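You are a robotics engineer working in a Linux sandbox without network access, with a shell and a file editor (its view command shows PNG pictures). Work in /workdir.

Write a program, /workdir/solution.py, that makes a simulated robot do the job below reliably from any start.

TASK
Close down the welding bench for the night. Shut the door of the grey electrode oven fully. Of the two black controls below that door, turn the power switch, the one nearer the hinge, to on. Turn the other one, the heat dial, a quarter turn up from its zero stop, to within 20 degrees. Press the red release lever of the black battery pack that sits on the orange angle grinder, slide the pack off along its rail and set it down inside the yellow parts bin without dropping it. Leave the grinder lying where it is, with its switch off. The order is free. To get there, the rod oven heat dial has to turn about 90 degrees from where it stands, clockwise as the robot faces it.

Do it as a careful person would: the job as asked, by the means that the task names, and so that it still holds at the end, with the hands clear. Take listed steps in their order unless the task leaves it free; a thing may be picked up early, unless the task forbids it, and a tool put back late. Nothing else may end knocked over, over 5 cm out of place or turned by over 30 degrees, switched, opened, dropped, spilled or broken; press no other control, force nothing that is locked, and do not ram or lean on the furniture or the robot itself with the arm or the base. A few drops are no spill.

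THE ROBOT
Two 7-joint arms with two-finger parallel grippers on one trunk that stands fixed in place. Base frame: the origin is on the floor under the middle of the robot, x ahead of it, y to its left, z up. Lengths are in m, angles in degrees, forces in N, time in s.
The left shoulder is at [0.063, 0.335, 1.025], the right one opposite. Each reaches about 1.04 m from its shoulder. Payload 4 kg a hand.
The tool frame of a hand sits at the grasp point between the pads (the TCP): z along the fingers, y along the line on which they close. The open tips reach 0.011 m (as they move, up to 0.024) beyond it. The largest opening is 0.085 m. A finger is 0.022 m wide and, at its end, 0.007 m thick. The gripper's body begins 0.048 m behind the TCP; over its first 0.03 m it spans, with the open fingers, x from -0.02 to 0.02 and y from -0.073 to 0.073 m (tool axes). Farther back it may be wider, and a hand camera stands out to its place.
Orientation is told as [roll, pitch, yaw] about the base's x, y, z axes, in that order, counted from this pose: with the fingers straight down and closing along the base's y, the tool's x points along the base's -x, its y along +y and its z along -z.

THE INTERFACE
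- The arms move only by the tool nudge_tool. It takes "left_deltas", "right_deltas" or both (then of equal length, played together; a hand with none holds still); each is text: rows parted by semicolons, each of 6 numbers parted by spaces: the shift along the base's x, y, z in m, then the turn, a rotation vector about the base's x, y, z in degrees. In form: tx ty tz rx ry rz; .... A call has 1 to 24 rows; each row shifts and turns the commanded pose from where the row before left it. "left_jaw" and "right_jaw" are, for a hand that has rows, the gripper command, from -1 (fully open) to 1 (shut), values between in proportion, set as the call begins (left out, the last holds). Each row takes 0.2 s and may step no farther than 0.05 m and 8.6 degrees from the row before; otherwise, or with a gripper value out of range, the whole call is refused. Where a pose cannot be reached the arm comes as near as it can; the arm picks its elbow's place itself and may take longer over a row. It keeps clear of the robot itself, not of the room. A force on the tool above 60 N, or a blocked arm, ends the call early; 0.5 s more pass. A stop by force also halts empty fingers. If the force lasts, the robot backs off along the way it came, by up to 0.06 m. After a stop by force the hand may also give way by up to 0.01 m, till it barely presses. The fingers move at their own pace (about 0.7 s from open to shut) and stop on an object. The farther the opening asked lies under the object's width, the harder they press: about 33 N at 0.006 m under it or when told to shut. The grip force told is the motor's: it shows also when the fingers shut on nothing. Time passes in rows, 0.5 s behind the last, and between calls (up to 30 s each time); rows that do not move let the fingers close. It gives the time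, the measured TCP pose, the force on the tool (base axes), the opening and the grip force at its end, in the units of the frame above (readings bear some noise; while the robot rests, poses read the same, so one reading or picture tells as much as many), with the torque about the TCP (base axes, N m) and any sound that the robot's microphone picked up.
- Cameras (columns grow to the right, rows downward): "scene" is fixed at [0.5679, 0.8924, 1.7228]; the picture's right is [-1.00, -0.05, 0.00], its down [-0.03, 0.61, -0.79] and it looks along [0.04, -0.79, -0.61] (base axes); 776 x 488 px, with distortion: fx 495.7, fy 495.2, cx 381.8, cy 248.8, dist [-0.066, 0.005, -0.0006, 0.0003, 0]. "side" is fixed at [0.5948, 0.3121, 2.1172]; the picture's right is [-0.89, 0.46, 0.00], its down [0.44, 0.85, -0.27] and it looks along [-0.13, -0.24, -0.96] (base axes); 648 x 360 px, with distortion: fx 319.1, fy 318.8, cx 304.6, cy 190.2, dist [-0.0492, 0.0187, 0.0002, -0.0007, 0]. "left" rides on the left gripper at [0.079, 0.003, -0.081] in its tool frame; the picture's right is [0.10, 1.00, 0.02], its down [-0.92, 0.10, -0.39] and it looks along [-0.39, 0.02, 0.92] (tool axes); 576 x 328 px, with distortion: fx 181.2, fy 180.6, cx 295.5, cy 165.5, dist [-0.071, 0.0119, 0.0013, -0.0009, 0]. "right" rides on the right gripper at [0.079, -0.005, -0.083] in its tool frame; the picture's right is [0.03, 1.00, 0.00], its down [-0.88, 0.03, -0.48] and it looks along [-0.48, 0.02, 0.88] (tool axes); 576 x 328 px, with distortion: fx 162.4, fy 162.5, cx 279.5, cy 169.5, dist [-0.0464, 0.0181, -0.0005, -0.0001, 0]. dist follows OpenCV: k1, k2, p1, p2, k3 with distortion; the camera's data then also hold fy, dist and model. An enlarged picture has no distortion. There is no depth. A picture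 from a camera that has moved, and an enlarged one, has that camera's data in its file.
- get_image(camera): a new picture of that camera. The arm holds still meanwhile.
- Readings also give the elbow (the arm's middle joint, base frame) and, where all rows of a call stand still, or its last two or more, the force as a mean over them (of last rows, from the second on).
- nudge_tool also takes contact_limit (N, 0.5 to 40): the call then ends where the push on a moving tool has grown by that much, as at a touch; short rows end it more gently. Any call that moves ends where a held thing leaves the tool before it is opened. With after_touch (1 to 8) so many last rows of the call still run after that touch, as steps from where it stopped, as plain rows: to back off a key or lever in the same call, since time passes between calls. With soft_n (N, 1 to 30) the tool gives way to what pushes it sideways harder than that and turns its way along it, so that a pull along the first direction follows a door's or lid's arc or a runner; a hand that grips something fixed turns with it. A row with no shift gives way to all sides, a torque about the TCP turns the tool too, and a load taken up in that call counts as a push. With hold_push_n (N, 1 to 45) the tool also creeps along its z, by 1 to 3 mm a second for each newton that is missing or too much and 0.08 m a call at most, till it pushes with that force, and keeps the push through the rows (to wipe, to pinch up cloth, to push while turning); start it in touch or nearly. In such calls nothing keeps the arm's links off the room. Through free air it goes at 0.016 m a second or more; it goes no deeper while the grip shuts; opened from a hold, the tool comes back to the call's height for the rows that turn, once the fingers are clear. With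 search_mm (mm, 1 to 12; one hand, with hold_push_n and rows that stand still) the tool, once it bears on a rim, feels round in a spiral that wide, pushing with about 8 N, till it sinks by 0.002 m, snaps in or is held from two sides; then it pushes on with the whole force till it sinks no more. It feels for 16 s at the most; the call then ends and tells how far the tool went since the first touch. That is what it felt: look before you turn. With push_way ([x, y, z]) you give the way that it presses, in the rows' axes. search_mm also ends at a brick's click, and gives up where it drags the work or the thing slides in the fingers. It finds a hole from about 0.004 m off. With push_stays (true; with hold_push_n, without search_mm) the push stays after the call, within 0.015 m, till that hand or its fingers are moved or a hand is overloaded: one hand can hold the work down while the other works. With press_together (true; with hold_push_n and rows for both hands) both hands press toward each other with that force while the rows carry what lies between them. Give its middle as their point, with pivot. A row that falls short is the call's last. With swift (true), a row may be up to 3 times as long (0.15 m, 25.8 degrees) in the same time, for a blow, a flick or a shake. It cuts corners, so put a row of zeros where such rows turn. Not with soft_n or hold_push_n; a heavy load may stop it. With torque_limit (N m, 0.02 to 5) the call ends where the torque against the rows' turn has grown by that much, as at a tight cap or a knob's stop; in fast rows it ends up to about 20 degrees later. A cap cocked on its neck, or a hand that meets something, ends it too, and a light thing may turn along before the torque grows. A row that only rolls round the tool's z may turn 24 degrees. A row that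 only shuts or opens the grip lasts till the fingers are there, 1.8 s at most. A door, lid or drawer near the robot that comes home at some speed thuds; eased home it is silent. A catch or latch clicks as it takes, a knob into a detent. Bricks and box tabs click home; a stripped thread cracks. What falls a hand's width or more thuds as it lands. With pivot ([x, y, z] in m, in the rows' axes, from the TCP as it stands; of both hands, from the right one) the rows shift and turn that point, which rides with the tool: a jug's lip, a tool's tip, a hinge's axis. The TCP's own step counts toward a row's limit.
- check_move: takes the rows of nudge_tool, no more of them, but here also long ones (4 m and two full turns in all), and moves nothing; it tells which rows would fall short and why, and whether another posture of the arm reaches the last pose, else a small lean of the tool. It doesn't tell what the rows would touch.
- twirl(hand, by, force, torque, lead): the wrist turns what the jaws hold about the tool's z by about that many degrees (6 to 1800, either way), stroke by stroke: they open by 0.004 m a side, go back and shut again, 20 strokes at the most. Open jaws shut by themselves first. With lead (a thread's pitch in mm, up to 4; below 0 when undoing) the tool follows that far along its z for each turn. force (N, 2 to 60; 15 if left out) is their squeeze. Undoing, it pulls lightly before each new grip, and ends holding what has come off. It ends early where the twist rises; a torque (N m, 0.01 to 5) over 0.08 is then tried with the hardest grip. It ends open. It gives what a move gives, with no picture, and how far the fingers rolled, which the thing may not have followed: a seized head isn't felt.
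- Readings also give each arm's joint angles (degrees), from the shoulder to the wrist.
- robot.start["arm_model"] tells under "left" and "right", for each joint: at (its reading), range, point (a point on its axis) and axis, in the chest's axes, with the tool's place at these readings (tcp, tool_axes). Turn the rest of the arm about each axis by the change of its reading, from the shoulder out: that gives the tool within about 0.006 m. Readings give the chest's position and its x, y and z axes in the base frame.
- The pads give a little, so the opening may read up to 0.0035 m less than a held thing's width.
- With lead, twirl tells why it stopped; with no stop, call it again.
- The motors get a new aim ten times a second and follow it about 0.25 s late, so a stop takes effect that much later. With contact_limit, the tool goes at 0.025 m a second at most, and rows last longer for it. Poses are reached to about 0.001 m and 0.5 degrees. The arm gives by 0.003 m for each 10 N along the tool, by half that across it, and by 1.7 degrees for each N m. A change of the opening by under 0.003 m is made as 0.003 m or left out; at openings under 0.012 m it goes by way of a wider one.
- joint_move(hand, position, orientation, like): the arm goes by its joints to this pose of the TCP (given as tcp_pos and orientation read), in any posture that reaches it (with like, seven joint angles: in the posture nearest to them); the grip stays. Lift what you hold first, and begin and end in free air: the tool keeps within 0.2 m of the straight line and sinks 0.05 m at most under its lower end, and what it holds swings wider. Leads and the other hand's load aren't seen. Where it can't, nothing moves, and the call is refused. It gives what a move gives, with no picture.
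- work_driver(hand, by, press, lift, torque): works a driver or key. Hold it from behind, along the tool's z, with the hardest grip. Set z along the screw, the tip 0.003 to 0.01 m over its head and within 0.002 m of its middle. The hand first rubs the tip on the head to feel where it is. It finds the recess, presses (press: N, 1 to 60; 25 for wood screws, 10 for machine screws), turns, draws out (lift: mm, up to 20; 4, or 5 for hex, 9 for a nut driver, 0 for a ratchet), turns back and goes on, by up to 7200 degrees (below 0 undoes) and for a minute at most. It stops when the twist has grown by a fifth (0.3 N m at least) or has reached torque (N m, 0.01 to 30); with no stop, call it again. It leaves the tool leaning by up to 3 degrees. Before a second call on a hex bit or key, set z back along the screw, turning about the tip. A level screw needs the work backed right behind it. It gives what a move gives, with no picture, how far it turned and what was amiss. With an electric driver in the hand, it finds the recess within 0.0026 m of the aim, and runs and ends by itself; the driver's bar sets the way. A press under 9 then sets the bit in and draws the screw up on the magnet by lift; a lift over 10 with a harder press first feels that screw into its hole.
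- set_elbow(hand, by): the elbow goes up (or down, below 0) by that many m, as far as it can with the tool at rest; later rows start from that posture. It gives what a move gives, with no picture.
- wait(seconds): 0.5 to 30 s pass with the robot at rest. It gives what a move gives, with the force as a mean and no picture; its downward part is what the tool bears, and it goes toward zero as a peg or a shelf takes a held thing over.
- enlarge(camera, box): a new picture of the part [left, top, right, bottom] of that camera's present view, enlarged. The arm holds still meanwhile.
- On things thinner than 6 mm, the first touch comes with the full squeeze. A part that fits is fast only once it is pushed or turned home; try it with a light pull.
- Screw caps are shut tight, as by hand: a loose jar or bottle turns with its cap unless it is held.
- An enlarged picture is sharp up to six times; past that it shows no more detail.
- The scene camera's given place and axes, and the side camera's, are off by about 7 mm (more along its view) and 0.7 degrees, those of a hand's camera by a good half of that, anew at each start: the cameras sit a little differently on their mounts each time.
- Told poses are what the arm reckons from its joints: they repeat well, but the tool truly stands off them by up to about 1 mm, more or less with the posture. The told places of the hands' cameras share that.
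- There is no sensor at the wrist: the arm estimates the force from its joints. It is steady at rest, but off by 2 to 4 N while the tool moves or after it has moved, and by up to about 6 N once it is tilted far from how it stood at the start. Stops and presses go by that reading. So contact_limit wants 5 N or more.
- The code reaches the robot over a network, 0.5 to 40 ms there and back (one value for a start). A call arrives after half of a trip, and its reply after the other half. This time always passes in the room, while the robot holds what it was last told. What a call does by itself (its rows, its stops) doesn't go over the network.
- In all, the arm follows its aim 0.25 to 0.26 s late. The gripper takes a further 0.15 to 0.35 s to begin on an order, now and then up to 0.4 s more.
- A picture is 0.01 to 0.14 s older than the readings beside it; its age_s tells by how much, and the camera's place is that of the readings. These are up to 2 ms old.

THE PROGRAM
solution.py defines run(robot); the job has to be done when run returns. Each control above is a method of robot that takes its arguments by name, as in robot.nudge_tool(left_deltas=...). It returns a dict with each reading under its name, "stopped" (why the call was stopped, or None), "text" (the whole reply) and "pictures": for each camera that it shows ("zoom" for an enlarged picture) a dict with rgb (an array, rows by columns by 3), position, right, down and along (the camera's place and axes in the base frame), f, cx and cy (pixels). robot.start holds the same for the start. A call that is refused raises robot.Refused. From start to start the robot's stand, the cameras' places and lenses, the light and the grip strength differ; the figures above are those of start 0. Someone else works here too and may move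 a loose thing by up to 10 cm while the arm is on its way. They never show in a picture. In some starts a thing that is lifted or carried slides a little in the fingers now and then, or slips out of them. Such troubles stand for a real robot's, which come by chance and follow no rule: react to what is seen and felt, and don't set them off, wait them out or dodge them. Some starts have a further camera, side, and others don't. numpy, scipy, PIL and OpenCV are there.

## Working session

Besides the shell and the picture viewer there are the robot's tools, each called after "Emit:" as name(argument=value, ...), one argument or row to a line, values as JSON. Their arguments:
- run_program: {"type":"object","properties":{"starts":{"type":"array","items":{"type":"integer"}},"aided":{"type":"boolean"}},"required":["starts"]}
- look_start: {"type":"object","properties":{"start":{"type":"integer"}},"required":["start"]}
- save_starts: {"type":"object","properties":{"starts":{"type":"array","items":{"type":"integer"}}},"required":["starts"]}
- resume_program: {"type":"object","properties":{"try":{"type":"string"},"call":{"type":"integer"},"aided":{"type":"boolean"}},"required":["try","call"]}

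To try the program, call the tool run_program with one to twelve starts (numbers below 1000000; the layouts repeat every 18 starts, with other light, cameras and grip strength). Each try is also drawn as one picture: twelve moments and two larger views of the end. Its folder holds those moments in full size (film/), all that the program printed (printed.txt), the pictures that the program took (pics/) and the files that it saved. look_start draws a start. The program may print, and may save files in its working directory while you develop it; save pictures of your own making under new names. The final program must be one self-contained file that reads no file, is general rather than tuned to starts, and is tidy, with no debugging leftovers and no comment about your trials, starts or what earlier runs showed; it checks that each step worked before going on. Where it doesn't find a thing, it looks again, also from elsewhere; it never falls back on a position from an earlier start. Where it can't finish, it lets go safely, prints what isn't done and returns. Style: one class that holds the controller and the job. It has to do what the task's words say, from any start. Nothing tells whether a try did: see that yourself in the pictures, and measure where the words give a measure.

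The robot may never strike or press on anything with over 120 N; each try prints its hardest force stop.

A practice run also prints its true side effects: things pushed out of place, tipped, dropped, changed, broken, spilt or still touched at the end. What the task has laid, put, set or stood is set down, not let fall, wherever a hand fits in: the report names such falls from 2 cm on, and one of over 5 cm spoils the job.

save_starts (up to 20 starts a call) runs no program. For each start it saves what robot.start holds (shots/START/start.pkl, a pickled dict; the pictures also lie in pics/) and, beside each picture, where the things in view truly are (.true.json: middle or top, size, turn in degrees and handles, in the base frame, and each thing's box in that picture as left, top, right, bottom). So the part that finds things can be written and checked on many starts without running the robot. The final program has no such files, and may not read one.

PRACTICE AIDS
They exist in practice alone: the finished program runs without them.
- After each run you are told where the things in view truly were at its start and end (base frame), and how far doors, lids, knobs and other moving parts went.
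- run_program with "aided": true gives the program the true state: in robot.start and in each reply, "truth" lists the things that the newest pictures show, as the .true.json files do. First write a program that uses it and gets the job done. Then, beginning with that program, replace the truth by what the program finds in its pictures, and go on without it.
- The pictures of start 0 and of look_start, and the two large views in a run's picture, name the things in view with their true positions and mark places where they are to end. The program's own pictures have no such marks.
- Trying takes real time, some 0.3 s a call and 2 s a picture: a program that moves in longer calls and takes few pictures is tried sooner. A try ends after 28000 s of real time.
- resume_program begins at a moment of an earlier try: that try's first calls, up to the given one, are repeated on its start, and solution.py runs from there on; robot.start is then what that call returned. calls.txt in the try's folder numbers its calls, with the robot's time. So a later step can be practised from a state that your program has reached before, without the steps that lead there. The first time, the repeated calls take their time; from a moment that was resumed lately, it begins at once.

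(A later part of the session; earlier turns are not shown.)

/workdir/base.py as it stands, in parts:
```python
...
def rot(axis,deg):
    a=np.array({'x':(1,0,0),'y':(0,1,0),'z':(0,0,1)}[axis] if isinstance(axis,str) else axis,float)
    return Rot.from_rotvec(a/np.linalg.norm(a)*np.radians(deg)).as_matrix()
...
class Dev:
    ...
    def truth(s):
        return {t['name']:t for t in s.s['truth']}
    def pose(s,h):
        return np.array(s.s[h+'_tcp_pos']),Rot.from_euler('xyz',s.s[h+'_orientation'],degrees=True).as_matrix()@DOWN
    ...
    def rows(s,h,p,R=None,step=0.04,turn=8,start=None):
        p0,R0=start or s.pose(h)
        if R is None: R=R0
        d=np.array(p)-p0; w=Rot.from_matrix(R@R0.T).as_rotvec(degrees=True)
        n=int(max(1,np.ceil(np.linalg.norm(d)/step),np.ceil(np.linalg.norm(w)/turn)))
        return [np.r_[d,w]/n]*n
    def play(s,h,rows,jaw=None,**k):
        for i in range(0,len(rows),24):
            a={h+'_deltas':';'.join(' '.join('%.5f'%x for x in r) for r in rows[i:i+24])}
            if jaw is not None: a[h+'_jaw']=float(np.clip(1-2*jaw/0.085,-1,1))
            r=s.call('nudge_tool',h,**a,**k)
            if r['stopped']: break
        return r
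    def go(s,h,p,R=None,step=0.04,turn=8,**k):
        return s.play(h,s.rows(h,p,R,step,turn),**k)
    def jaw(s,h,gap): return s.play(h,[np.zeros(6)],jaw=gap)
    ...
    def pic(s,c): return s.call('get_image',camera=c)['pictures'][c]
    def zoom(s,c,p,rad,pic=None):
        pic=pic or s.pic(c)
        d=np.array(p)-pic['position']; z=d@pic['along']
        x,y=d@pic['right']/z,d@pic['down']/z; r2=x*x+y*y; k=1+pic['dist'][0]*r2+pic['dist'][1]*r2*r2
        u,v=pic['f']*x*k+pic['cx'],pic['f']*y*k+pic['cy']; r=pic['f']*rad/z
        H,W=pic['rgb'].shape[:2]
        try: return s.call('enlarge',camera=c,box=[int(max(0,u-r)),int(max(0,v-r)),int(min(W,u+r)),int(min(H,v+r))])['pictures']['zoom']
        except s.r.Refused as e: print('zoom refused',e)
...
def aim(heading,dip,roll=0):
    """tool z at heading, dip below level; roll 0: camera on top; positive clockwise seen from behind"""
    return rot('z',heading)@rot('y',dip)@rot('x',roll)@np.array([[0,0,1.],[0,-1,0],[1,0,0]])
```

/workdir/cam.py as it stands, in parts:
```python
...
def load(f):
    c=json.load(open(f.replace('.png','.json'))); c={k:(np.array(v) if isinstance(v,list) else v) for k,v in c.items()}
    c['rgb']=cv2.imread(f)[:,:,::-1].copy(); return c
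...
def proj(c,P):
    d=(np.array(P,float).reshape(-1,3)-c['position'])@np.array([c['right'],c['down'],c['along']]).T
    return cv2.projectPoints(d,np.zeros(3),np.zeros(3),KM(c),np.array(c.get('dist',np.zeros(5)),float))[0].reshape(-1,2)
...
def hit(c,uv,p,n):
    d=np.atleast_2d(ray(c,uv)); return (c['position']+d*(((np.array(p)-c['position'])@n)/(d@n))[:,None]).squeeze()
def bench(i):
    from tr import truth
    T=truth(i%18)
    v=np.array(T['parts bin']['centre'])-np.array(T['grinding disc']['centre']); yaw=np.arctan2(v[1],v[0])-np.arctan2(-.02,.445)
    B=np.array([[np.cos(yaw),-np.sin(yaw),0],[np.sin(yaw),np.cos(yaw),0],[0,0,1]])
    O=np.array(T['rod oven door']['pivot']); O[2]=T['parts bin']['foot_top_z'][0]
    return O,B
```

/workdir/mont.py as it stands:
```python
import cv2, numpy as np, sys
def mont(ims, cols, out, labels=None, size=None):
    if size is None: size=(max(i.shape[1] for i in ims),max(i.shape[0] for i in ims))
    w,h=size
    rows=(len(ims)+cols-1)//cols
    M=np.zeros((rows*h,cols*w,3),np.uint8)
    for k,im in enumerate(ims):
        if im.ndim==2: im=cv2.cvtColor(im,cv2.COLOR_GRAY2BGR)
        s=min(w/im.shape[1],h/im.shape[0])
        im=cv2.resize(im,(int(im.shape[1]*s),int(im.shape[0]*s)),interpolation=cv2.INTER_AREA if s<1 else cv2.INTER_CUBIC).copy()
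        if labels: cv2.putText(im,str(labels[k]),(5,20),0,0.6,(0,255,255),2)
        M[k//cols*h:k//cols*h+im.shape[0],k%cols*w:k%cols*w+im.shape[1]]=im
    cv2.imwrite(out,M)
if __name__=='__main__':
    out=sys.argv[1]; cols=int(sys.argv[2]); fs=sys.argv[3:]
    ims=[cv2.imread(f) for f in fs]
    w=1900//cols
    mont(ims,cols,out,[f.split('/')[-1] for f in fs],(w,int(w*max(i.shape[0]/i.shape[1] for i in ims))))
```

```bash
cd /workdir; R=$(ls -d runs/* | tail -1); cat $R/printed.txt | head -62 | sed 's/nudge_tool //; s/ q \[[^]]*\]//' | cut -c1-250;  python3 mont.py tmp/a.png 3 $(ls $R/pics/*zoom.png)
```

```text
right t 1.0 p [0.3092, -0.1394, 1.2748] o [0.0, -0.1, 0.2] F [0.2, 0.0, -0.8] T [0.01, 0.05, 0.03] gap 0.0851 0.0 
right t 3.1 p [0.2636, -0.3818, 1.2688] o [0.0, -0.4, 0.2] F [0.6, -0.2, 0.0] T [0.05, 0.13, -0.22] gap 0.0851 0.0 ['right hand out of reach, approached as far as the arm can: row 7 (row 7: joint 6, 7 at its end (1 is at the shoulder); short by 0.03 
left t 6.0 p [0.33, 0.1495, 1.2391] o [0.1, -0.1, 90.2] F [0.7, 0.8, 0.5] T [-0.32, 0.15, 0.02] gap 0.0851 0.0 
left t 8.3 p [0.3294, 0.1206, 1.2002] o [-0.4, 44.9, 139.5] F [0.2, 0.7, -0.2] T [-0.41, 0.0, -0.09] gap 0.0851 0.0 
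left t 10.4 p [0.373, 0.0363, 1.1257] o [-0.4, 72.1, 141.4] F [0.5, 3.3, 1.2] T [-0.43, 0.29, -0.27] gap 0.0851 0.1 ['left hand out of reach, approached as far as the arm can: row 4 (row 4: joint 4 at its end (1 is at the shoulder); short by 0.004 m 
      {'door': 41.9, 'power switch': -0.0, 'heat dial': -0.0}
left t 11.8 p [0.4111, -0.0843, 1.1541] o [-0.2, 74.8, 141.7] F [-1.0, 1.1, 0.7] T [-0.28, 0.26, 0.1] gap 0.0851 0.0 
left t 12.5 p [0.4273, -0.0959, 1.1542] o [1.1, 75.2, 143.4] F [-0.8, 2.0, 0.1] T [-0.42, 0.13, 0.02] gap 0.0851 0.0 
left t 14.2 p [0.4272, -0.0958, 1.1541] o [1.1, 75.3, 143.3] F [-0.7, 2.1, 0.1] T [-0.43, 0.14, 0.01] gap 0.0 25.9 
left t 20.9 p [0.5529, -0.1615, 1.1537] o [-1.0, 74.9, 177.0] F [-0.2, 2.1, -0.8] T [-0.33, -0.06, -0.2] gap 0.0 25.6 
      {'door': 6.5, 'power switch': -0.0, 'heat dial': -0.0}
left t 21.9 p [0.5581, -0.1614, 1.1539] o [-1.0, 74.9, 177.0] F [-0.5, 1.0, -0.3] T [-0.31, 0.1, -0.02] gap 0.0 25.9 
      {'door': 5.7, 'power switch': -0.0, 'heat dial': -0.0}
left t 22.8 p [0.5626, -0.1614, 1.1544] o [-1.0, 74.9, 177.0] F [-0.8, 0.8, -0.2] T [-0.17, 0.2, 0.07] gap 0.0 26.2 
      {'door': 4.6, 'power switch': -0.0, 'heat dial': -0.0}
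left t 23.8 p [0.5658, -0.1616, 1.1542] o [-1.0, 74.9, 177.0] F [0.0, 0.6, -0.8] T [-0.15, 0.07, 0.05] gap 0.0 25.5 
      {'door': 2.9, 'power switch': -0.0, 'heat dial': -0.0}
left t 24.7 p [0.5697, -0.1613, 1.1545] o [-0.9, 75.0, 177.1] F [-0.2, 0.2, -0.8] T [-0.23, -0.06, 0.02] gap 0.0 25.7 ['heard: click']
      {'door': -0.0, 'power switch': -0.0, 'heat dial': -0.0}
left t 25.6 p [0.5741, -0.1609, 1.1541] o [-1.1, 74.9, 176.9] F [-0.5, 2.0, -1.1] T [-0.29, -0.08, -0.13] gap 0.0 25.9 
      {'door': -0.0, 'power switch': -0.0, 'heat dial': -0.0}
left t 26.6 p [0.5779, -0.1603, 1.1544] o [-1.0, 74.9, 177.0] F [0.5, 1.9, -0.7] T [-0.31, -0.03, -0.05] gap 0.0 26.0 
      {'door': -0.0, 'power switch': -0.0, 'heat dial': -0.0}
left t 27.5 p [0.5805, -0.1607, 1.1544] o [-1.0, 74.9, 177.0] F [-2.9, 3.0, -0.1] T [-0.28, 0.02, -0.16] gap 0.0 25.4 
      {'door': -0.0, 'power switch': -0.0, 'heat dial': -0.0}
left t 28.4 p [0.5805, -0.1607, 1.1545] o [-1.0, 74.9, 177.1] F [-10.0, 5.9, -1.0] T [-0.3, 0.01, -0.04] gap 0.0 25.7 
      {'door': -0.0, 'power switch': -0.0, 'heat dial': -0.0}
left t 29.4 p [0.5806, -0.1607, 1.1545] o [-0.9, 74.8, 177.2] F [-17.1, 9.1, -1.5] T [-0.29, 0.0, 0.06] gap 0.0 25.3 
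      {'door': -0.0, 'power switch': -0.0, 'heat dial': -0.0}
left t 30.3 p [0.5806, -0.1608, 1.1545] o [-0.9, 74.8, 177.3] F [-24.3, 12.2, -2.0] T [-0.31, -0.03, 0.13] gap 0.0 25.4 
      {'door': -0.0, 'power switch': -0.0, 'heat dial': -0.0}
left t 31.2 p [0.5806, -0.1608, 1.1545] o [-0.8, 74.7, 177.4] F [-31.6, 15.4, -2.5] T [-0.32, -0.04, 0.27] gap 0.0 25.9 
      {'door': -0.0, 'power switch': -0.0, 'heat dial': -0.0}
left t 32.2 p [0.5806, -0.1609, 1.1546] o [-0.7, 74.7, 177.6] F [-38.5, 18.2, -2.6] T [-0.32, -0.07, 0.35] gap 0.0 25.7 
      {'door': -0.0, 'power switch': -0.0, 'heat dial': -0.0}
left t 34.3 p [0.4943, -0.1102, 1.1036] o [-0.7, 80.2, -177.2] F [-0.1, 1.5, -0.8] T [-0.19, 0.0, 0.03] gap 0.0 25.9 
      {'door': -0.0, 'power switch': -0.0, 'heat dial': -0.0}
left t 36.6 p [0.4996, -0.0302, 0.9542] o [1.1, 77.9, -174.9] F [0.2, 1.5, -0.5] T [-0.26, 0.08, 0.06] gap 0.0 26.1 
      {'door': -0.0, 'power switch': -0.0, 'heat dial': -0.0}
left t 37.6 p [0.5505, 0.0143, 0.9755] o [-1.6, 78.4, -177.6] F [0.2, 1.4, -1.4] T [-0.28, -0.09, 0.0] gap 0.03 0.0 
      {'door': -0.0, 'power switch': -0.0, 'heat dial': -0.0}
left t 39.8 p [0.5753, 0.0121, 0.9696] o [-2.7, 78.9, -176.6] F [-1.3, 0.7, -1.8] T [-0.16, -0.19, 0.02] gap 0.0439 0.0 ['stops so far: 1, the hardest at 62 N', 'stopped in row 6 (left hand): the force on the tool passed its limit at 62 N (the readin
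left t 40.9 p [0.5722, 0.0105, 0.9708] o [-0.1, 78.8, -174.1] F [-4.4, 0.8, 0.6] T [-0.29, -0.13, 0.02] gap 0.0 26.8 ['stops so far: 1, the hardest at 62 N']
left t 42.0 p [0.5719, 0.0112, 0.9698] o [-53.8, 71.5, 130.4] F [-4.4, 2.3, 0.5] T [-0.2, 0.24, -0.05] gap 0.0 26.5 ['stops so far: 1, the hardest at 62 N']
      {'door': -0.0, 'power switch': 3.3, 'heat dial': -0.0}
left t 43.2 p [0.572, 0.0115, 0.9695] o [-69.9, 58.4, 112.5] F [-4.1, 0.8, -0.1] T [-0.18, -0.04, 0.09] gap 0.0 26.7 ['stops so far: 1, the hardest at 62 N']
      {'door': -0.0, 'power switch': 3.3, 'heat dial': -0.0}
left t 44.3 p [0.5719, 0.0118, 0.9691] o [-75.8, 44.1, 105.1] F [-4.0, 2.4, -0.9] T [-0.21, 0.09, 0.01] gap 0.0 26.5 ['stops so far: 1, the hardest at 62 N']
      {'door': -0.0, 'power switch': 3.3, 'heat dial': -0.0}
left t 45.4 p [0.5721, 0.0115, 0.9693] o [-78.2, 29.5, 100.2] F [-3.9, 1.7, -1.8] T [-0.25, -0.05, 0.12] gap 0.0 26.6 ['stops so far: 1, the hardest at 62 N']
      {'door': -0.0, 'power switch': 3.2, 'heat dial': -0.0}
left t 46.6 p [0.5721, 0.0119, 0.9689] o [-79.6, 15.0, 96.4] F [-4.4, 2.3, -1.9] T [-0.1, -0.12, -0.02] gap 0.0 26.2 ['stops so far: 1, the hardest at 62 N']
      {'door': -0.0, 'power switch': 3.2, 'heat dial': -0.0}
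left t 47.8 p [0.5721, 0.0117, 0.9687] o [-79.7, 0.1, 93.3] F [-2.9, 2.3, -2.0] T [-0.18, -0.08, 0.13] gap 0.0 26.3 ['stops so far: 1, the hardest at 62 N']
      {'door': -0.0, 'power switch': 3.1, 'heat dial': -0.0}
left t 49.4 p [0.5708, 0.0108, 0.9681] o [-79.6, 0.1, 93.2] F [-3.0, 0.1, -1.5] T [-0.1, -0.06, 0.24] gap 0.0281 0.0 ['stops so far: 1, the hardest at 62 N']
left t 50.3 p [0.5249, 0.0138, 0.9838] o [-80.1, 0.2, 93.1] F [0.2, 1.5, -0.5] T [-0.14, 0.03, 0.14] gap 0.0281 0.0 ['stops so far: 1, the hardest at 62 N']
      {'door': -0.0, 'power switch': 2.7, 'heat dial': -0.0}
left t 53.3 p [0.502, 0.0096, 0.9862] o [0.2, 77.8, -175.9] F [0.3, 1.8, -1.2] T [-0.22, -0.18, -0.21] gap 0.0281 0.1 ['stops so far: 1, the hardest at 62 N']
      {'door': -0.0, 'power switch': 2.7, 'heat dial': -0.0}
left t 54.5 p [0.5567, -0.0655, 0.9753] o [0.0, 77.8, -176.0] F [1.1, 1.1, -1.9] T [-0.2, -0.13, 0.08] gap 0.0307 0.0 ['stops so far: 1, the hardest at 62 N']
      {'door': -0.0, 'power switch': 2.7, 'heat dial': -0.0}
```

View /workdir/tmp/a.png

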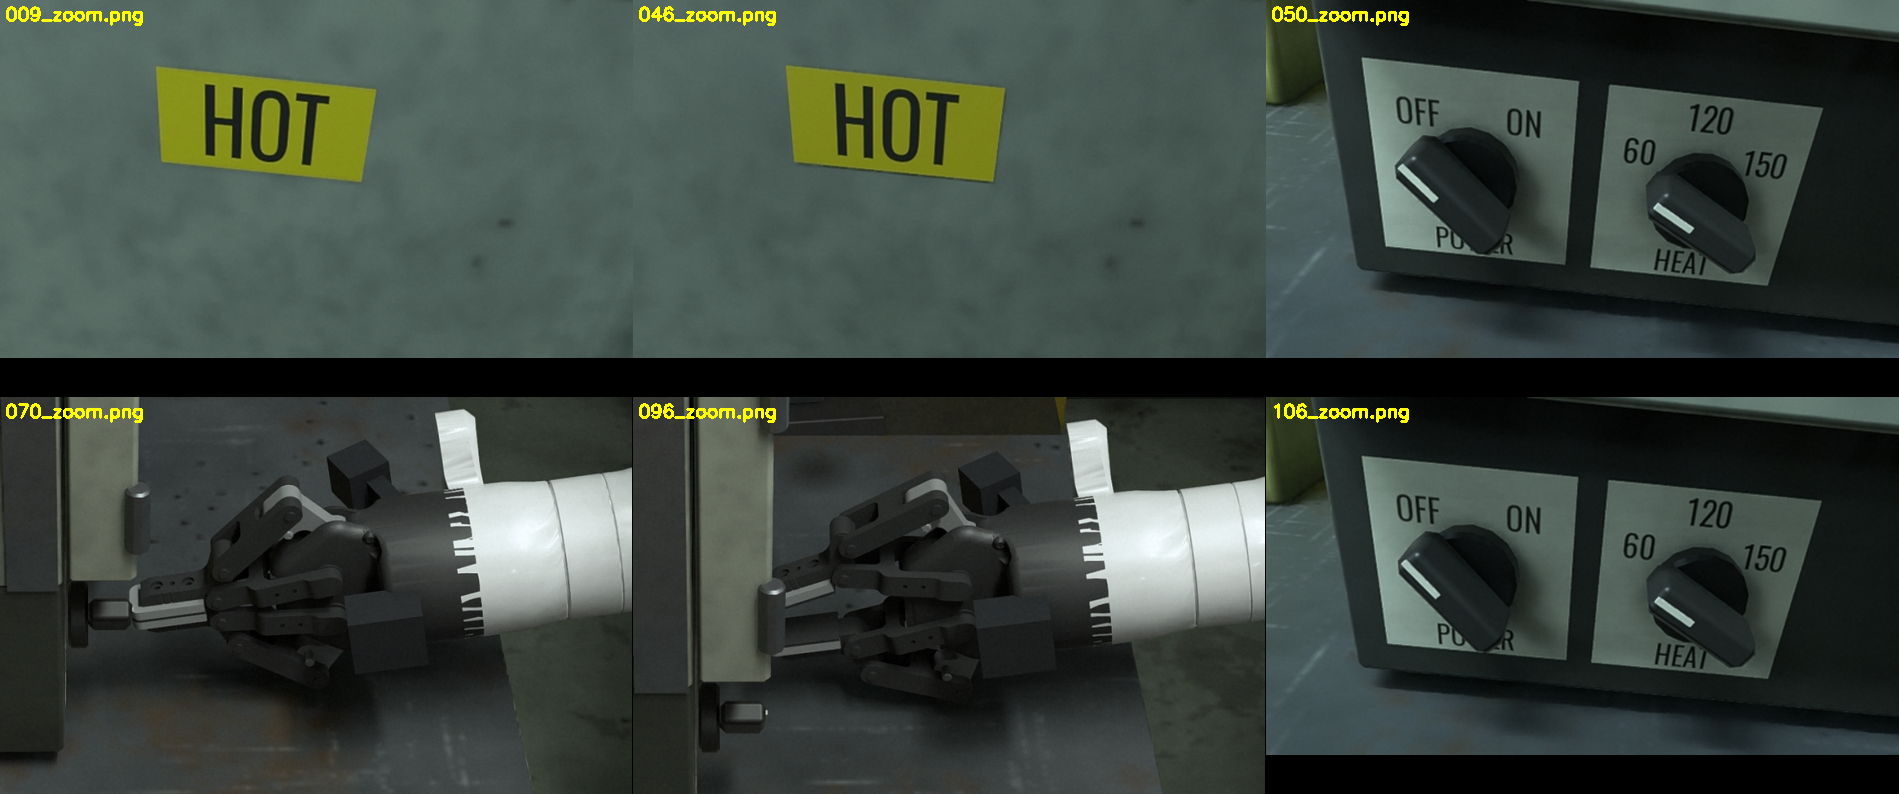

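```bash
cd /workdir; 
cat > e1.py <<'E'
def run(robot):
    d=Dev(robot)
    import io,contextlib
    with contextlib.redirect_stdout(io.StringIO()):
        d.go('left',[.45,.30,1.22],aim(-90,90))
        d.go('left',[.55,.40,1.2],aim(0,0,-55),jaw=.072)
        p,R=d.pose('left')
        d.zoom('scene',p-R[:,2]*.08,.1); d.zoom('side',p-R[:,2]*.08,.1)
    print(p.tolist(),R.round(4).tolist())
E
cat base.py e1.py > solution.py
```

```text
(no output)
```

Emit:
run_program(
  starts=[0],
)

```text
start 0: the program ran to its end; ended at 8 s after 6 calls; force stops 0; side effects: none; picture: runs/011_start0/film.png
truly, at the start (base frame, m): rod oven door middle [0.498, -0.078, 1.125], turned to 41.9 degrees (shut 0.0, open 110.0); rod oven power switch middle [0.614, 0.019, 0.964], turned to -0.0 degrees (shut 0.0, open 90.0); rod oven heat dial middle [0.619, -0.061, 0.964], turned to -0.0 degrees (shut 0.0, open 120.0); angle grinder middle [0.556, 0.335, 0.945], turned -176.0 degrees; battery pack middle [0.67, 0.313, 0.977], turned -176.0 degrees; parts bin middle [0.886, 0.307, 0.949], turned -176.0 degrees; grinding disc middle [0.441, 0.298, 0.981], turned to 0.0 degrees (shut 0.0, open 360.0); angle grinder switch middle [0.531, 0.304, 0.973], slid to 0.0 (shut 0.0, open 0.012)
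truly, at the end (base frame, m): rod oven door middle [0.498, -0.078, 1.125], turned to 41.9 degrees (shut 0.0, open 110.0); rod oven power switch middle [0.614, 0.019, 0.964], turned to -0.0 degrees (shut 0.0, open 90.0); rod oven heat dial middle [0.619, -0.061, 0.964], turned to -0.0 degrees (shut 0.0, open 120.0); angle grinder middle [0.556, 0.335, 0.945], turned -176.0 degrees; battery pack middle [0.67, 0.313, 0.977], turned -176.0 degrees; parts bin middle [0.886, 0.307, 0.949], turned -176.0 degrees; angle grinder switch middle [0.531, 0.304, 0.973], slid to 0.0 (shut 0.0, open 0.012); grinding disc middle [0.441, 0.298, 0.981], turned to 0.0 degrees (shut 0.0, open 360.0); first battery pack release middle [0.708, 0.315, 0.984], turned to -0.0 degrees (shut 0.0, open 14.0); battery charger middle [0.732, 0.548, 0.929], turned -86.0 degrees
truly, parts that move: rod oven door turns from 0 (shut) to 110 (open) degrees: 41.9 at the start, 41.9 to 41.9 on the way, 41.9 at the end; rod oven power switch turns from 0 (shut) to 90 (open) degrees: -0 at the start, -0 to -0 on the way, -0 at the end; rod oven heat dial turns from 0 (shut) to 120 (open) degrees: -0 at the start, -0 to -0 on the way, -0 at the end; grinding disc turns from 0 (shut) to 360 (open) degrees: 0 at the start, 0 to 0 on the way, 0 at the end; angle grinder switch slides from 0 (shut) to 12 (open) mm: 0 at the start, 0 to 0 on the way, 0 at the end; first battery pack release turns from 0 (shut) to 14 (open) degrees: -0 at the start, -0 to -0 on the way, -0 at the end
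[0.5498, 0.3992, 1.1999] [[0.0072, 0.0055, 1.0], [0.8201, -0.5722, -0.0027], [0.5721, 0.8201, -0.0086]]
```

```bash
cd /workdir; R=$(ls -d runs/* | tail -1); python3 -c "
from cam import *
from mont import mont
import glob,re
t=open('$R/printed.txt').read(); v=np.array([float(x) for x in re.findall(r'-?\d+\.\d+',t)]); p=v[:3];R=v[3:12].reshape(3,3)
ims=[]
for f in sorted(glob.glob('$R/pics/*zoom.png')):
    c=load(f); s=950/c['rgb'].shape[1]; im=cv2.resize((255*(c['rgb'][:,:,::-1]/255.)**.55).astype('uint8'),None,fx=s,fy=s)
    for x in np.arange(-.1,.101,.02):
        for z in np.arange(-.2,.03,.02):
            u=proj(c,p+R@[x,0,z])[0]*s; cv2.circle(im,tuple(u.astype(int)),2,(0,0,255) if abs(x)<1e-6 or abs(z)<1e-6 or abs(z+.1)<1e-6 else (0,255,255),-1)
    print((c['position']-p)@R)
    ims.append(im)
mont(ims,2,'tmp/a.png')
O,B=bench(0); L=lambda p:(p-O)@B
k=576/633
c=load('runs/010_start0/pics/050_zoom.png')
print('plates',L(hit(c,(np.array([[1361,58],[1580,81],[1565,264],[1385,246],[1609,85],[1823,108],[1767,286],[1591,266]])-[1266,0])*k,O+B@[.035,0,0],B[:,0])))
print('pointers',L(hit(c,(np.array([[1401,165],[1435,199],[1656,206],[1691,230]])-[1266,0])*k,O+B@[.001,0,0],B[:,0])))
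c=load('runs/010_start0/pics/046_zoom.png')
print('label',L(hit(c,(np.array([[786,66],[1005,88],[994,182],[794,162]])-[633,0])*k,O+B@[.0,0,0],B[:,0])))
"
```

```text
[0.7038 0.1467 0.0123]
[0.4537 0.8024 0.0373]
plates [[ 0.035  -0.0156  0.0927]
 [ 0.035  -0.0852  0.0933]
 [ 0.035  -0.085   0.0249]
 [ 0.035  -0.016   0.0243]
 [ 0.035  -0.0945  0.093 ]
 [ 0.035  -0.1636  0.0935]
 [ 0.035  -0.1636  0.0247]
 [ 0.035  -0.095   0.0252]]
pointers [[ 0.001  -0.0371  0.0731]
 [ 0.001  -0.0463  0.0634]
 [ 0.001  -0.1121  0.069 ]
 [ 0.001  -0.1238  0.0624]]
label [[ 0.     -0.1157  0.2722]
 [-0.     -0.1843  0.2727]
 [-0.     -0.1847  0.2432]
 [ 0.     -0.1157  0.243 ]]
```

View /workdir/tmp/a.png

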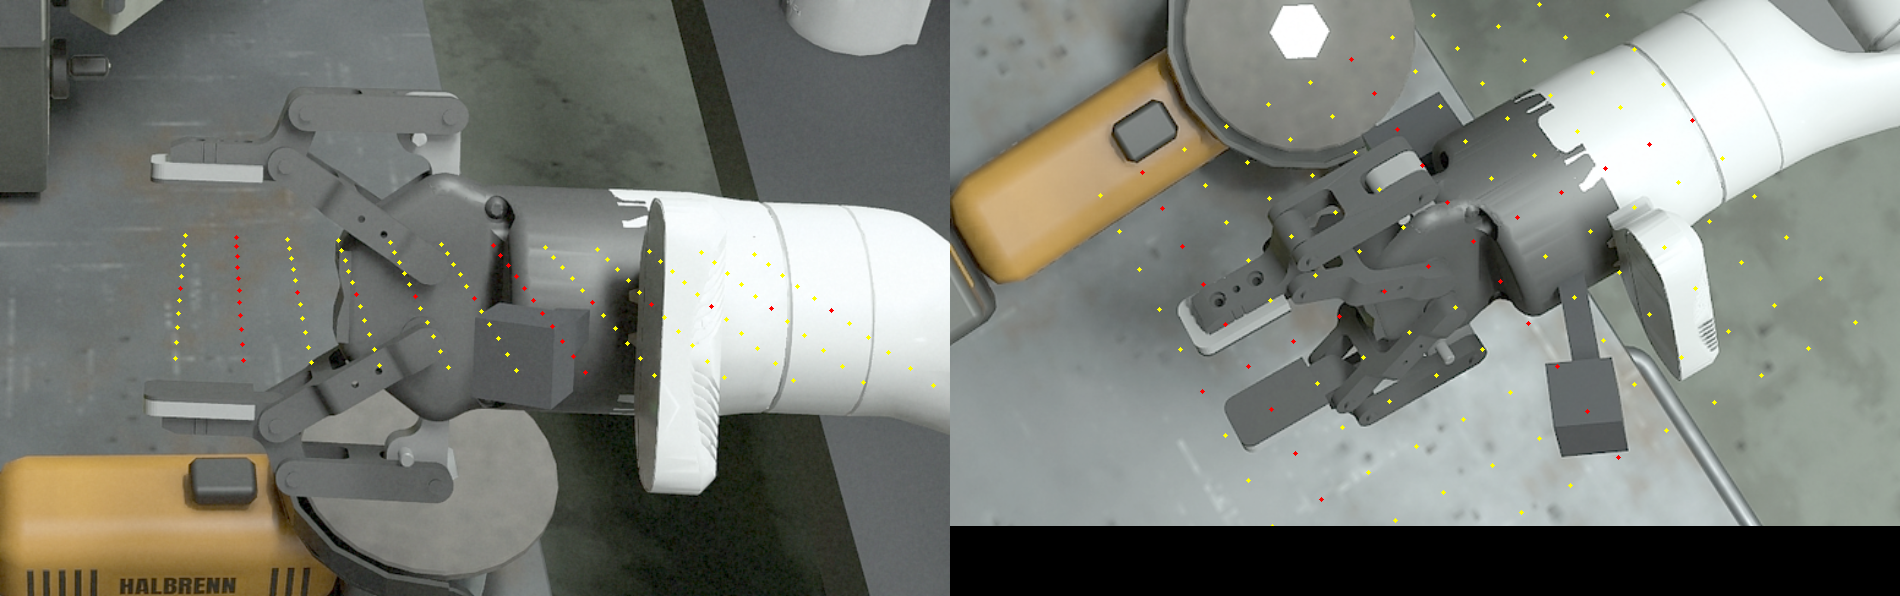

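```bash
cd /workdir; 
cat > e1.py <<'E'
def run(robot):
    d=Dev(robot); T=d.truth()
    ax=T['angle grinder switch']['axis']; yaw=np.degrees(np.arctan2(-ax[1],-ax[0])); B=rot('z',yaw)
    O=np.array(T['rod oven door']['pivot']); O[2]=T['parts bin']['foot_top_z'][0]
    W=lambda *p: O+B@np.array(p)
    a0=T['rod oven door']['now']
    h='left'
    import io,contextlib
    out=[]
    def show(c='left'):
        r=dict(d.s); d.pic(c); T=d.truth(); out.append(f"F{r['left_wrist_force']} T{r['left_torque']} {r['left_finger_gap']} {[T[k]['now'] for k in T if k.startswith('rod oven') and 'now' in T[k]]} {d.s.pop('heard','')}")
    with contextlib.redirect_stdout(io.StringIO()):
        p,R=d.pose('right'); d.go('right',p+[-.04,0,.04]); d.go('right',[.25,-.45,1.25],aim(-150,85))
        d.go(h,[.33,.15,1.24],aim(-90,90))
        d.go(h,W(.05,.16,.26),aim(0,45),jaw=.072)
        R=aim(yaw,25); rim=W(.2365,.16,.09)
        for along in (.06,.075,.085,.095,.11,.125):
            d.go(h,rim+R[:,2]*along+R[:,0]*.085,R)
            d.go(h,rim+R[:,2]*along+R[:,0]*.01,R,step=.003,contact_limit=5)
            d.pic('scene'); t=d.truth()['parts bin']
            out.append(f"{along} {(rim-d.pose(h)[0])@R} {d.s['left_wrist_force']} {t['centre']} {t['tilt']}")
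            rim=np.array(t['centre'])+B@[-.0735,-.06,.045]
            d.go(h,d.pose(h)[0]+R[:,0]*.03)
        D=lambda a,x,r,z: O+B@rot('z',-a)@np.array([x,-r,z])
        d.go(h,W(.05,.16,.26),aim(0,45))
        d.go(h,W(-.15,.12,.26),aim(-20,45),jaw=0)
        d.go(h,D(a0,-.05,.23,.25),aim(yaw-a0,20))
        st=d.pose(h); rows=[]
        for a in np.linspace(a0,0,20):
            n=(D(a,-.028,.23,.25),aim(yaw-a,20)); rows+=d.rows(h,*n,start=st); st=n
        d.play(h,rows,contact_limit=25); show()
        d.go(h,D(0,-.10,.17,.20),aim(yaw,15))
        for y,a in ((-.05,-45),(-.13,-60)):
            R=B@rot('x',a)@aim(0,16); g=W(.000,y,.061)
            d.go(h,g-R[:,2]*.06,R,jaw=.035); show()
            d.go(h,g,R,step=.005,contact_limit=10)
            d.jaw(h,0); show()
            for k in range(6):
                d.play(h,[np.r_[0,0,0,B[:,0]*5]]*3); show()
            if a==-45:
                for k in range(3):
                    d.play(h,[np.r_[0,0,0,B[:,0]*2]]); show()
            d.jaw(h,.03)
            d.go(h,g-d.pose(h)[1][:,2]*.06); show()
        d.go(h,W(-.10,-.09,.05),aim(yaw,12)); show();  d.zoom(h,W(.03,-.12,.06),.09)
    print('\n'.join(out))
E
cat base.py e1.py > solution.py
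```

```text
(no output)
```

Emit:
run_program(
  starts=[0],
  aided=true,
)

```text
start 0: the program ran to its end; ended at 91 s after 84 calls; force stops 0; side effects: none; picture: runs/012_start0/film.png
truly, at the start (base frame, m): rod oven door middle [0.498, -0.078, 1.125], turned to 41.9 degrees (shut 0.0, open 110.0); rod oven power switch middle [0.614, 0.019, 0.964], turned to -0.0 degrees (shut 0.0, open 90.0); rod oven heat dial middle [0.619, -0.061, 0.964], turned to -0.0 degrees (shut 0.0, open 120.0); angle grinder middle [0.556, 0.335, 0.945], turned -176.0 degrees; battery pack middle [0.67, 0.313, 0.977], turned -176.0 degrees; parts bin middle [0.886, 0.307, 0.949], turned -176.0 degrees; grinding disc middle [0.441, 0.298, 0.981], turned to 0.0 degrees (shut 0.0, open 360.0); angle grinder switch middle [0.531, 0.304, 0.973], slid to 0.0 (shut 0.0, open 0.012)
truly, at the end (base frame, m): rod oven door middle [0.619, -0.104, 1.125], turned to -0.0 degrees (shut 0.0, open 110.0); rod oven power switch middle [0.614, 0.019, 0.964], turned to -0.0 degrees (shut 0.0, open 90.0); rod oven heat dial middle [0.619, -0.061, 0.964], turned to -0.0 degrees (shut 0.0, open 120.0); angle grinder middle [0.556, 0.335, 0.945], turned -176.0 degrees; battery pack middle [0.67, 0.313, 0.977], turned -176.0 degrees; parts bin middle [0.881, 0.307, 0.949], turned -177.0 degrees; welding bench fourth drawer middle [0.558, 0.051, 0.786], slid to 0.0 (shut 0.0, open 0.34); grinding disc middle [0.441, 0.298, 0.981], turned to 0.0 degrees (shut 0.0, open 360.0); angle grinder switch middle [0.531, 0.304, 0.973], slid to 0.0 (shut 0.0, open 0.012); first battery pack release middle [0.708, 0.315, 0.984], turned to -0.0 degrees (shut 0.0, open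 14.0)
truly, parts that move: rod oven door turns from 0 (shut) to 110 (open) degrees: 41.9 at the start, -0 to 41.9 on the way, -0 at the end; rod oven power switch turns from 0 (shut) to 90 (open) degrees: -0 at the start, -0 to -0 on the way, -0 at the end; rod oven heat dial turns from 0 (shut) to 120 (open) degrees: -0 at the start, -0 to -0 on the way, -0 at the end; grinding disc turns from 0 (shut) to 360 (open) degrees: 0 at the start, 0 to 0 on the way, 0 at the end; angle grinder switch slides from 0 (shut) to 12 (open) mm: 0 at the start, 0 to 0 on the way, 0 at the end; first battery pack release turns from 0 (shut) to 14 (open) degrees: -0 at the start, -0 to -0 on the way, -0 at the end; welding bench fourth drawer slides from 0 (shut) to 340 (open) mm: 0 at the start, 0 to 0 on the way, 0 at the end
0.06 [-0.0446 -0.0005 -0.0582] [-0.2, 1.3, 0.4] [0.885, 0.307, 0.949] 0
0.075 [-0.0519 -0.0003 -0.0744] [0.4, 0.3, -1.3] [0.885, 0.307, 0.949] 0
0.085 [-0.057  -0.0002 -0.0846] [0.2, 0.4, 0.6] [0.884, 0.307, 0.949] 0
0.095 [-0.0615 -0.0001 -0.0939] [-0.3, 1.2, 0.1] [0.884, 0.307, 0.949] 0
0.11 [-0.0685 -0.0003 -0.109 ] [-0.3, 0.5, 0.5] [0.883, 0.307, 0.949] 0
0.125 [-0.0719 -0.0002 -0.1244] [1.4, 0.6, 0.1] [0.881, 0.307, 0.949] 0
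F[0.4, 0.8, -0.7] T[-0.11, -0.07, 0.01] 0.0 [-0.0, -0.0, -0.0] click
F[0.1, 2.0, -1.3] T[-0.24, -0.13, -0.11] 0.0347 [-0.0, -0.0, -0.0] 
F[0.6, 1.0, 0.3] T[-0.24, 0.42, 0.03] 0.0 [-0.0, -0.0, -0.0] 
F[0.0, 1.7, -1.7] T[-0.3, -0.12, 0.02] 0.0 [-0.0, -0.0, -0.0] 
F[-0.6, 0.6, -0.8] T[-0.16, 0.01, 0.02] 0.0 [-0.0, -0.0, -0.0] 
F[0.2, 0.8, -1.8] T[-0.16, -0.08, -0.09] 0.0 [-0.0, -0.0, -0.0] 
F[0.8, 0.6, -1.1] T[-0.09, -0.08, -0.01] 0.0 [-0.0, -0.0, -0.0] 
F[1.1, 1.1, -0.1] T[-0.12, 0.03, 0.1] 0.0 [-0.0, -0.0, -0.0] 
F[1.1, 1.0, -1.7] T[-0.07, -0.07, 0.2] 0.0 [-0.0, -0.0, -0.0] 
F[1.5, 0.9, -1.0] T[-0.07, 0.03, 0.25] 0.0 [-0.0, -0.0, -0.0] 
F[1.5, 0.6, -1.3] T[-0.11, 0.03, 0.26] 0.0 [-0.0, -0.0, -0.0] 
F[2.3, 0.4, -1.3] T[-0.07, 0.08, 0.3] 0.0 [-0.0, -0.0, -0.0] 
F[0.8, 0.8, -0.4] T[-0.05, 0.12, 0.16] 0.03 [-0.0, -0.0, -0.0] 
F[0.3, 0.9, -1.5] T[-0.25, -0.16, -0.09] 0.0347 [-0.0, -0.0, -0.0] 
F[0.3, 1.0, -1.5] T[-0.24, -0.15, -0.1] 0.0 [-0.0, -0.0, -0.0] 
F[1.0, 0.7, -0.5] T[-0.25, 0.07, 0.13] 0.0 [-0.0, -0.0, -0.0] 
F[1.2, 1.7, -1.4] T[-0.2, -0.02, -0.07] 0.0 [-0.0, -0.0, -0.0] 
F[1.9, 0.9, -2.8] T[-0.14, -0.16, 0.04] 0.0 [-0.0, -0.0, -0.0] 
F[0.8, 1.8, -1.2] T[-0.16, -0.02, -0.02] 0.0 [-0.0, -0.0, -0.0] 
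F[0.9, 1.4, -0.7] T[-0.06, -0.18, 0.04] 0.0 [-0.0, -0.0, -0.0] 
F[0.7, 0.5, -1.3] T[-0.03, -0.03, 0.11] 0.0 [-0.0, -0.0, -0.0] 
F[0.0, 1.0, -0.5] T[-0.16, 0.02, 0.06] 0.03 [-0.0, -0.0, -0.0] 
F[0.8, 2.3, -0.4] T[-0.16, 0.14, -0.1] 0.03 [-0.0, -0.0, -0.0]
```

```bash
cd /workdir; R=$(ls -d runs/* | tail -1); python3 mont.py tmp/a.png 3 $(ls $R/pics/*.png | tail -2)
```

```text
(no output)
```

View /workdir/tmp/a.png

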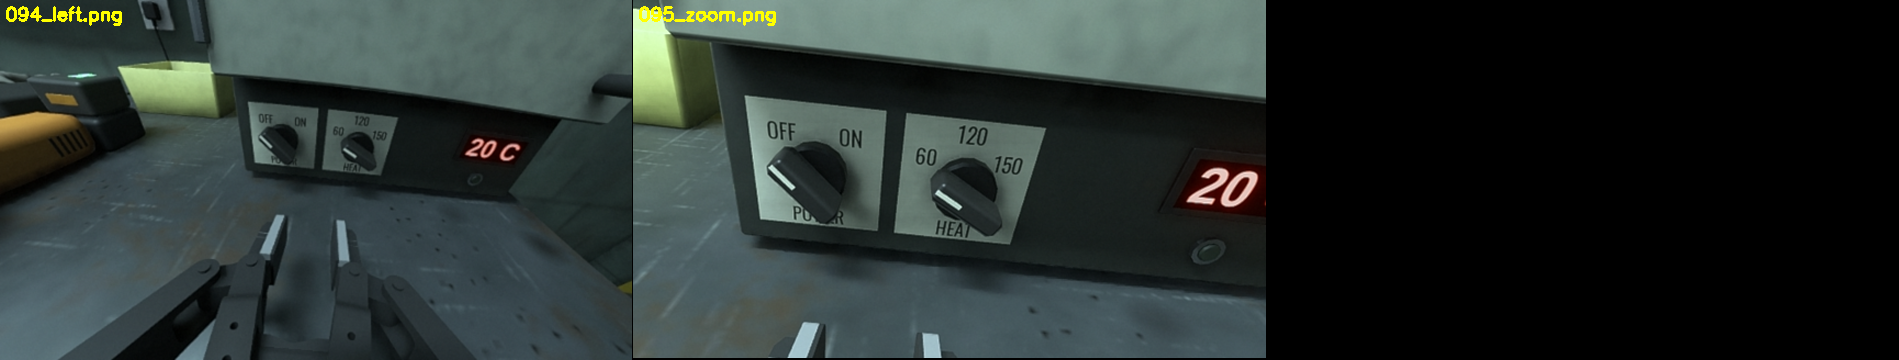

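```bash
cd /workdir; python3 - <<'E'
s=open('e1.py').read()
s=s.replace("aim(0,45),jaw=.072)","aim(0,45),jaw=.0)").replace("rim=W(.2365,.16,.09)","rim=W(.2365,.2,.09)").replace("[-.0735,-.06,.045]","[-.0735,-.02,.045]").replace("R=aim(yaw,25)","R=aim(yaw,35)")
s=s.replace("d.go(h,g,R,step=.005,contact_limit=10)","r=d.go(h,g,R,step=.005,contact_limit=10); out.append(f\"{(d.pose(h)[0]-O)@B} {r['stopped']} {r['left_joint angles']} {r['text'][:200] if 'reach' in r['text'] else ''}\")")
s=s.replace("for k in range(6):\n","for k in range(6 if d.s['left_finger_gap']>.003 else 0):\n").replace("if a==-45:","if a==-45 and d.s['left_finger_gap']>.003:")
open('e1.py','w').write(s)
E
cat base.py e1.py > solution.py
```

```text
(no output)
```

Emit:
run_program(
  starts=[0],
  aided=true,
)

```text
start 0: the program ran to its end; ended at 75 s after 55 calls; force stops 0; side effects: none; picture: runs/013_start0/film.png
truly, at the start (base frame, m): rod oven door middle [0.498, -0.078, 1.125], turned to 41.9 degrees (shut 0.0, open 110.0); rod oven power switch middle [0.614, 0.019, 0.964], turned to -0.0 degrees (shut 0.0, open 90.0); rod oven heat dial middle [0.619, -0.061, 0.964], turned to -0.0 degrees (shut 0.0, open 120.0); angle grinder middle [0.556, 0.335, 0.945], turned -176.0 degrees; battery pack middle [0.67, 0.313, 0.977], turned -176.0 degrees; parts bin middle [0.886, 0.307, 0.949], turned -176.0 degrees; grinding disc middle [0.441, 0.298, 0.981], turned to 0.0 degrees (shut 0.0, open 360.0); angle grinder switch middle [0.531, 0.304, 0.973], slid to 0.0 (shut 0.0, open 0.012)
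truly, at the end (base frame, m): rod oven door middle [0.619, -0.104, 1.125], turned to -0.0 degrees (shut 0.0, open 110.0); rod oven power switch middle [0.614, 0.019, 0.964], turned to -0.0 degrees (shut 0.0, open 90.0); rod oven heat dial middle [0.619, -0.061, 0.964], turned to -0.0 degrees (shut 0.0, open 120.0); angle grinder middle [0.556, 0.335, 0.945], turned -176.0 degrees; battery pack middle [0.67, 0.313, 0.977], turned -176.0 degrees; parts bin middle [0.926, 0.305, 0.949], turned -173.0 degrees; welding bench fourth drawer middle [0.558, 0.051, 0.786], slid to 0.0 (shut 0.0, open 0.34); grinding disc middle [0.441, 0.298, 0.981], turned to 0.0 degrees (shut 0.0, open 360.0); angle grinder switch middle [0.531, 0.304, 0.973], slid to 0.0 (shut 0.0, open 0.012); first battery pack release middle [0.708, 0.315, 0.984], turned to -0.0 degrees (shut 0.0, open 14.0)
truly, parts that move: rod oven door turns from 0 (shut) to 110 (open) degrees: 41.9 at the start, -0 to 41.9 on the way, -0 at the end; rod oven power switch turns from 0 (shut) to 90 (open) degrees: -0 at the start, -0 to -0 on the way, -0 at the end; rod oven heat dial turns from 0 (shut) to 120 (open) degrees: -0 at the start, -0 to -0 on the way, -0 at the end; grinding disc turns from 0 (shut) to 360 (open) degrees: 0 at the start, 0 to 0 on the way, 0 at the end; angle grinder switch slides from 0 (shut) to 12 (open) mm: 0 at the start, 0 to 0 on the way, 0 at the end; first battery pack release turns from 0 (shut) to 14 (open) degrees: -0 at the start, -0 to -0 on the way, -0 at the end; welding bench fourth drawer slides from 0 (shut) to 340 (open) mm: 0 at the start, 0 to 0 on the way, 0 at the end
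0.06 [-0.0174 -0.0008 -0.0572] [2.2, 1.4, 5.3] [0.885, 0.307, 0.949] 1
0.075 [-0.0193  0.0003 -0.0738] [0.3, 0.9, -1.2] [0.884, 0.307, 0.949] 0
0.085 [-0.0514 -0.0001 -0.0844] [-0.1, -0.2, 0.0] [0.881, 0.307, 0.949] 0
0.095 [-0.0501 -0.0003 -0.0925] [-0.4, 0.5, -0.4] [0.876, 0.307, 0.949] 0
0.11 [-0.0621 -0.0003 -0.1106] [-0.1, 0.5, -1.8] [0.89, 0.305, 0.949] 0
0.125 [-0.0695  0.0007 -0.1246] [0.4, -0.3, 0.0] [0.918, 0.305, 0.949] 0
F[-2.6, 1.8, -1.1] T[-0.17, -0.23, -0.03] 0.0 [-0.0, -0.0, -0.0] click
F[-0.3, 1.7, -1.7] T[-0.38, -0.17, -0.01] 0.0347 [-0.0, -0.0, -0.0] 
[-0.0747 -0.0997  0.131 ] None [-114.9, -32.7, -175.2, 115.7, 108.9, 59.8, -175.2] time: 65.2
left_tcp_pos: [0.5244, -0.0377, 1.035]
left_orientation: [59.2, 61.5, -119.9]
left_wrist_force: [-0.6, 0.3, -0.6]
left_torque: [-0.25, 0.03, 0.14]
left_finger_gap: 0.0347
left_grip_force: 0
F[-0.6, 0.3, -0.6] T[-0.25, 0.02, 0.13] 0.0 [-0.0, -0.0, -0.0] 
F[0.6, 0.9, 0.0] T[-0.19, 0.03, 0.02] 0.03 [-0.0, -0.0, -0.0] 
F[1.0, 1.6, 0.4] T[-0.27, 0.18, -0.08] 0.0347 [-0.0, -0.0, -0.0] 
[-0.0751 -0.0968  0.1291] None [-114.9, -32.6, -175.0, 116.2, 109.1, 59.4, -175.5] time: 70.6
left_tcp_pos: [0.5238, -0.0348, 1.0331]
left_orientation: [58.5, 61.4, -120.6]
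left_wrist_force: [1.0, 1.6, 0.4]
left_torque: [-0.27, 0.18, -0.08]
left_finger_gap: 0.0347
left_grip_force: 0
F[1.0, 1.7, 0.5] T[-0.27, 0.18, -0.1] 0.0 [-0.0, -0.0, -0.0] 
F[-0.4, 1.0, -0.1] T[-0.22, 0.19, -0.01] 0.03 [-0.0, -0.0, -0.0] 
F[0.6, 2.1, -0.9] T[-0.13, -0.04, -0.05] 0.03 [-0.0, -0.0, -0.0]
```

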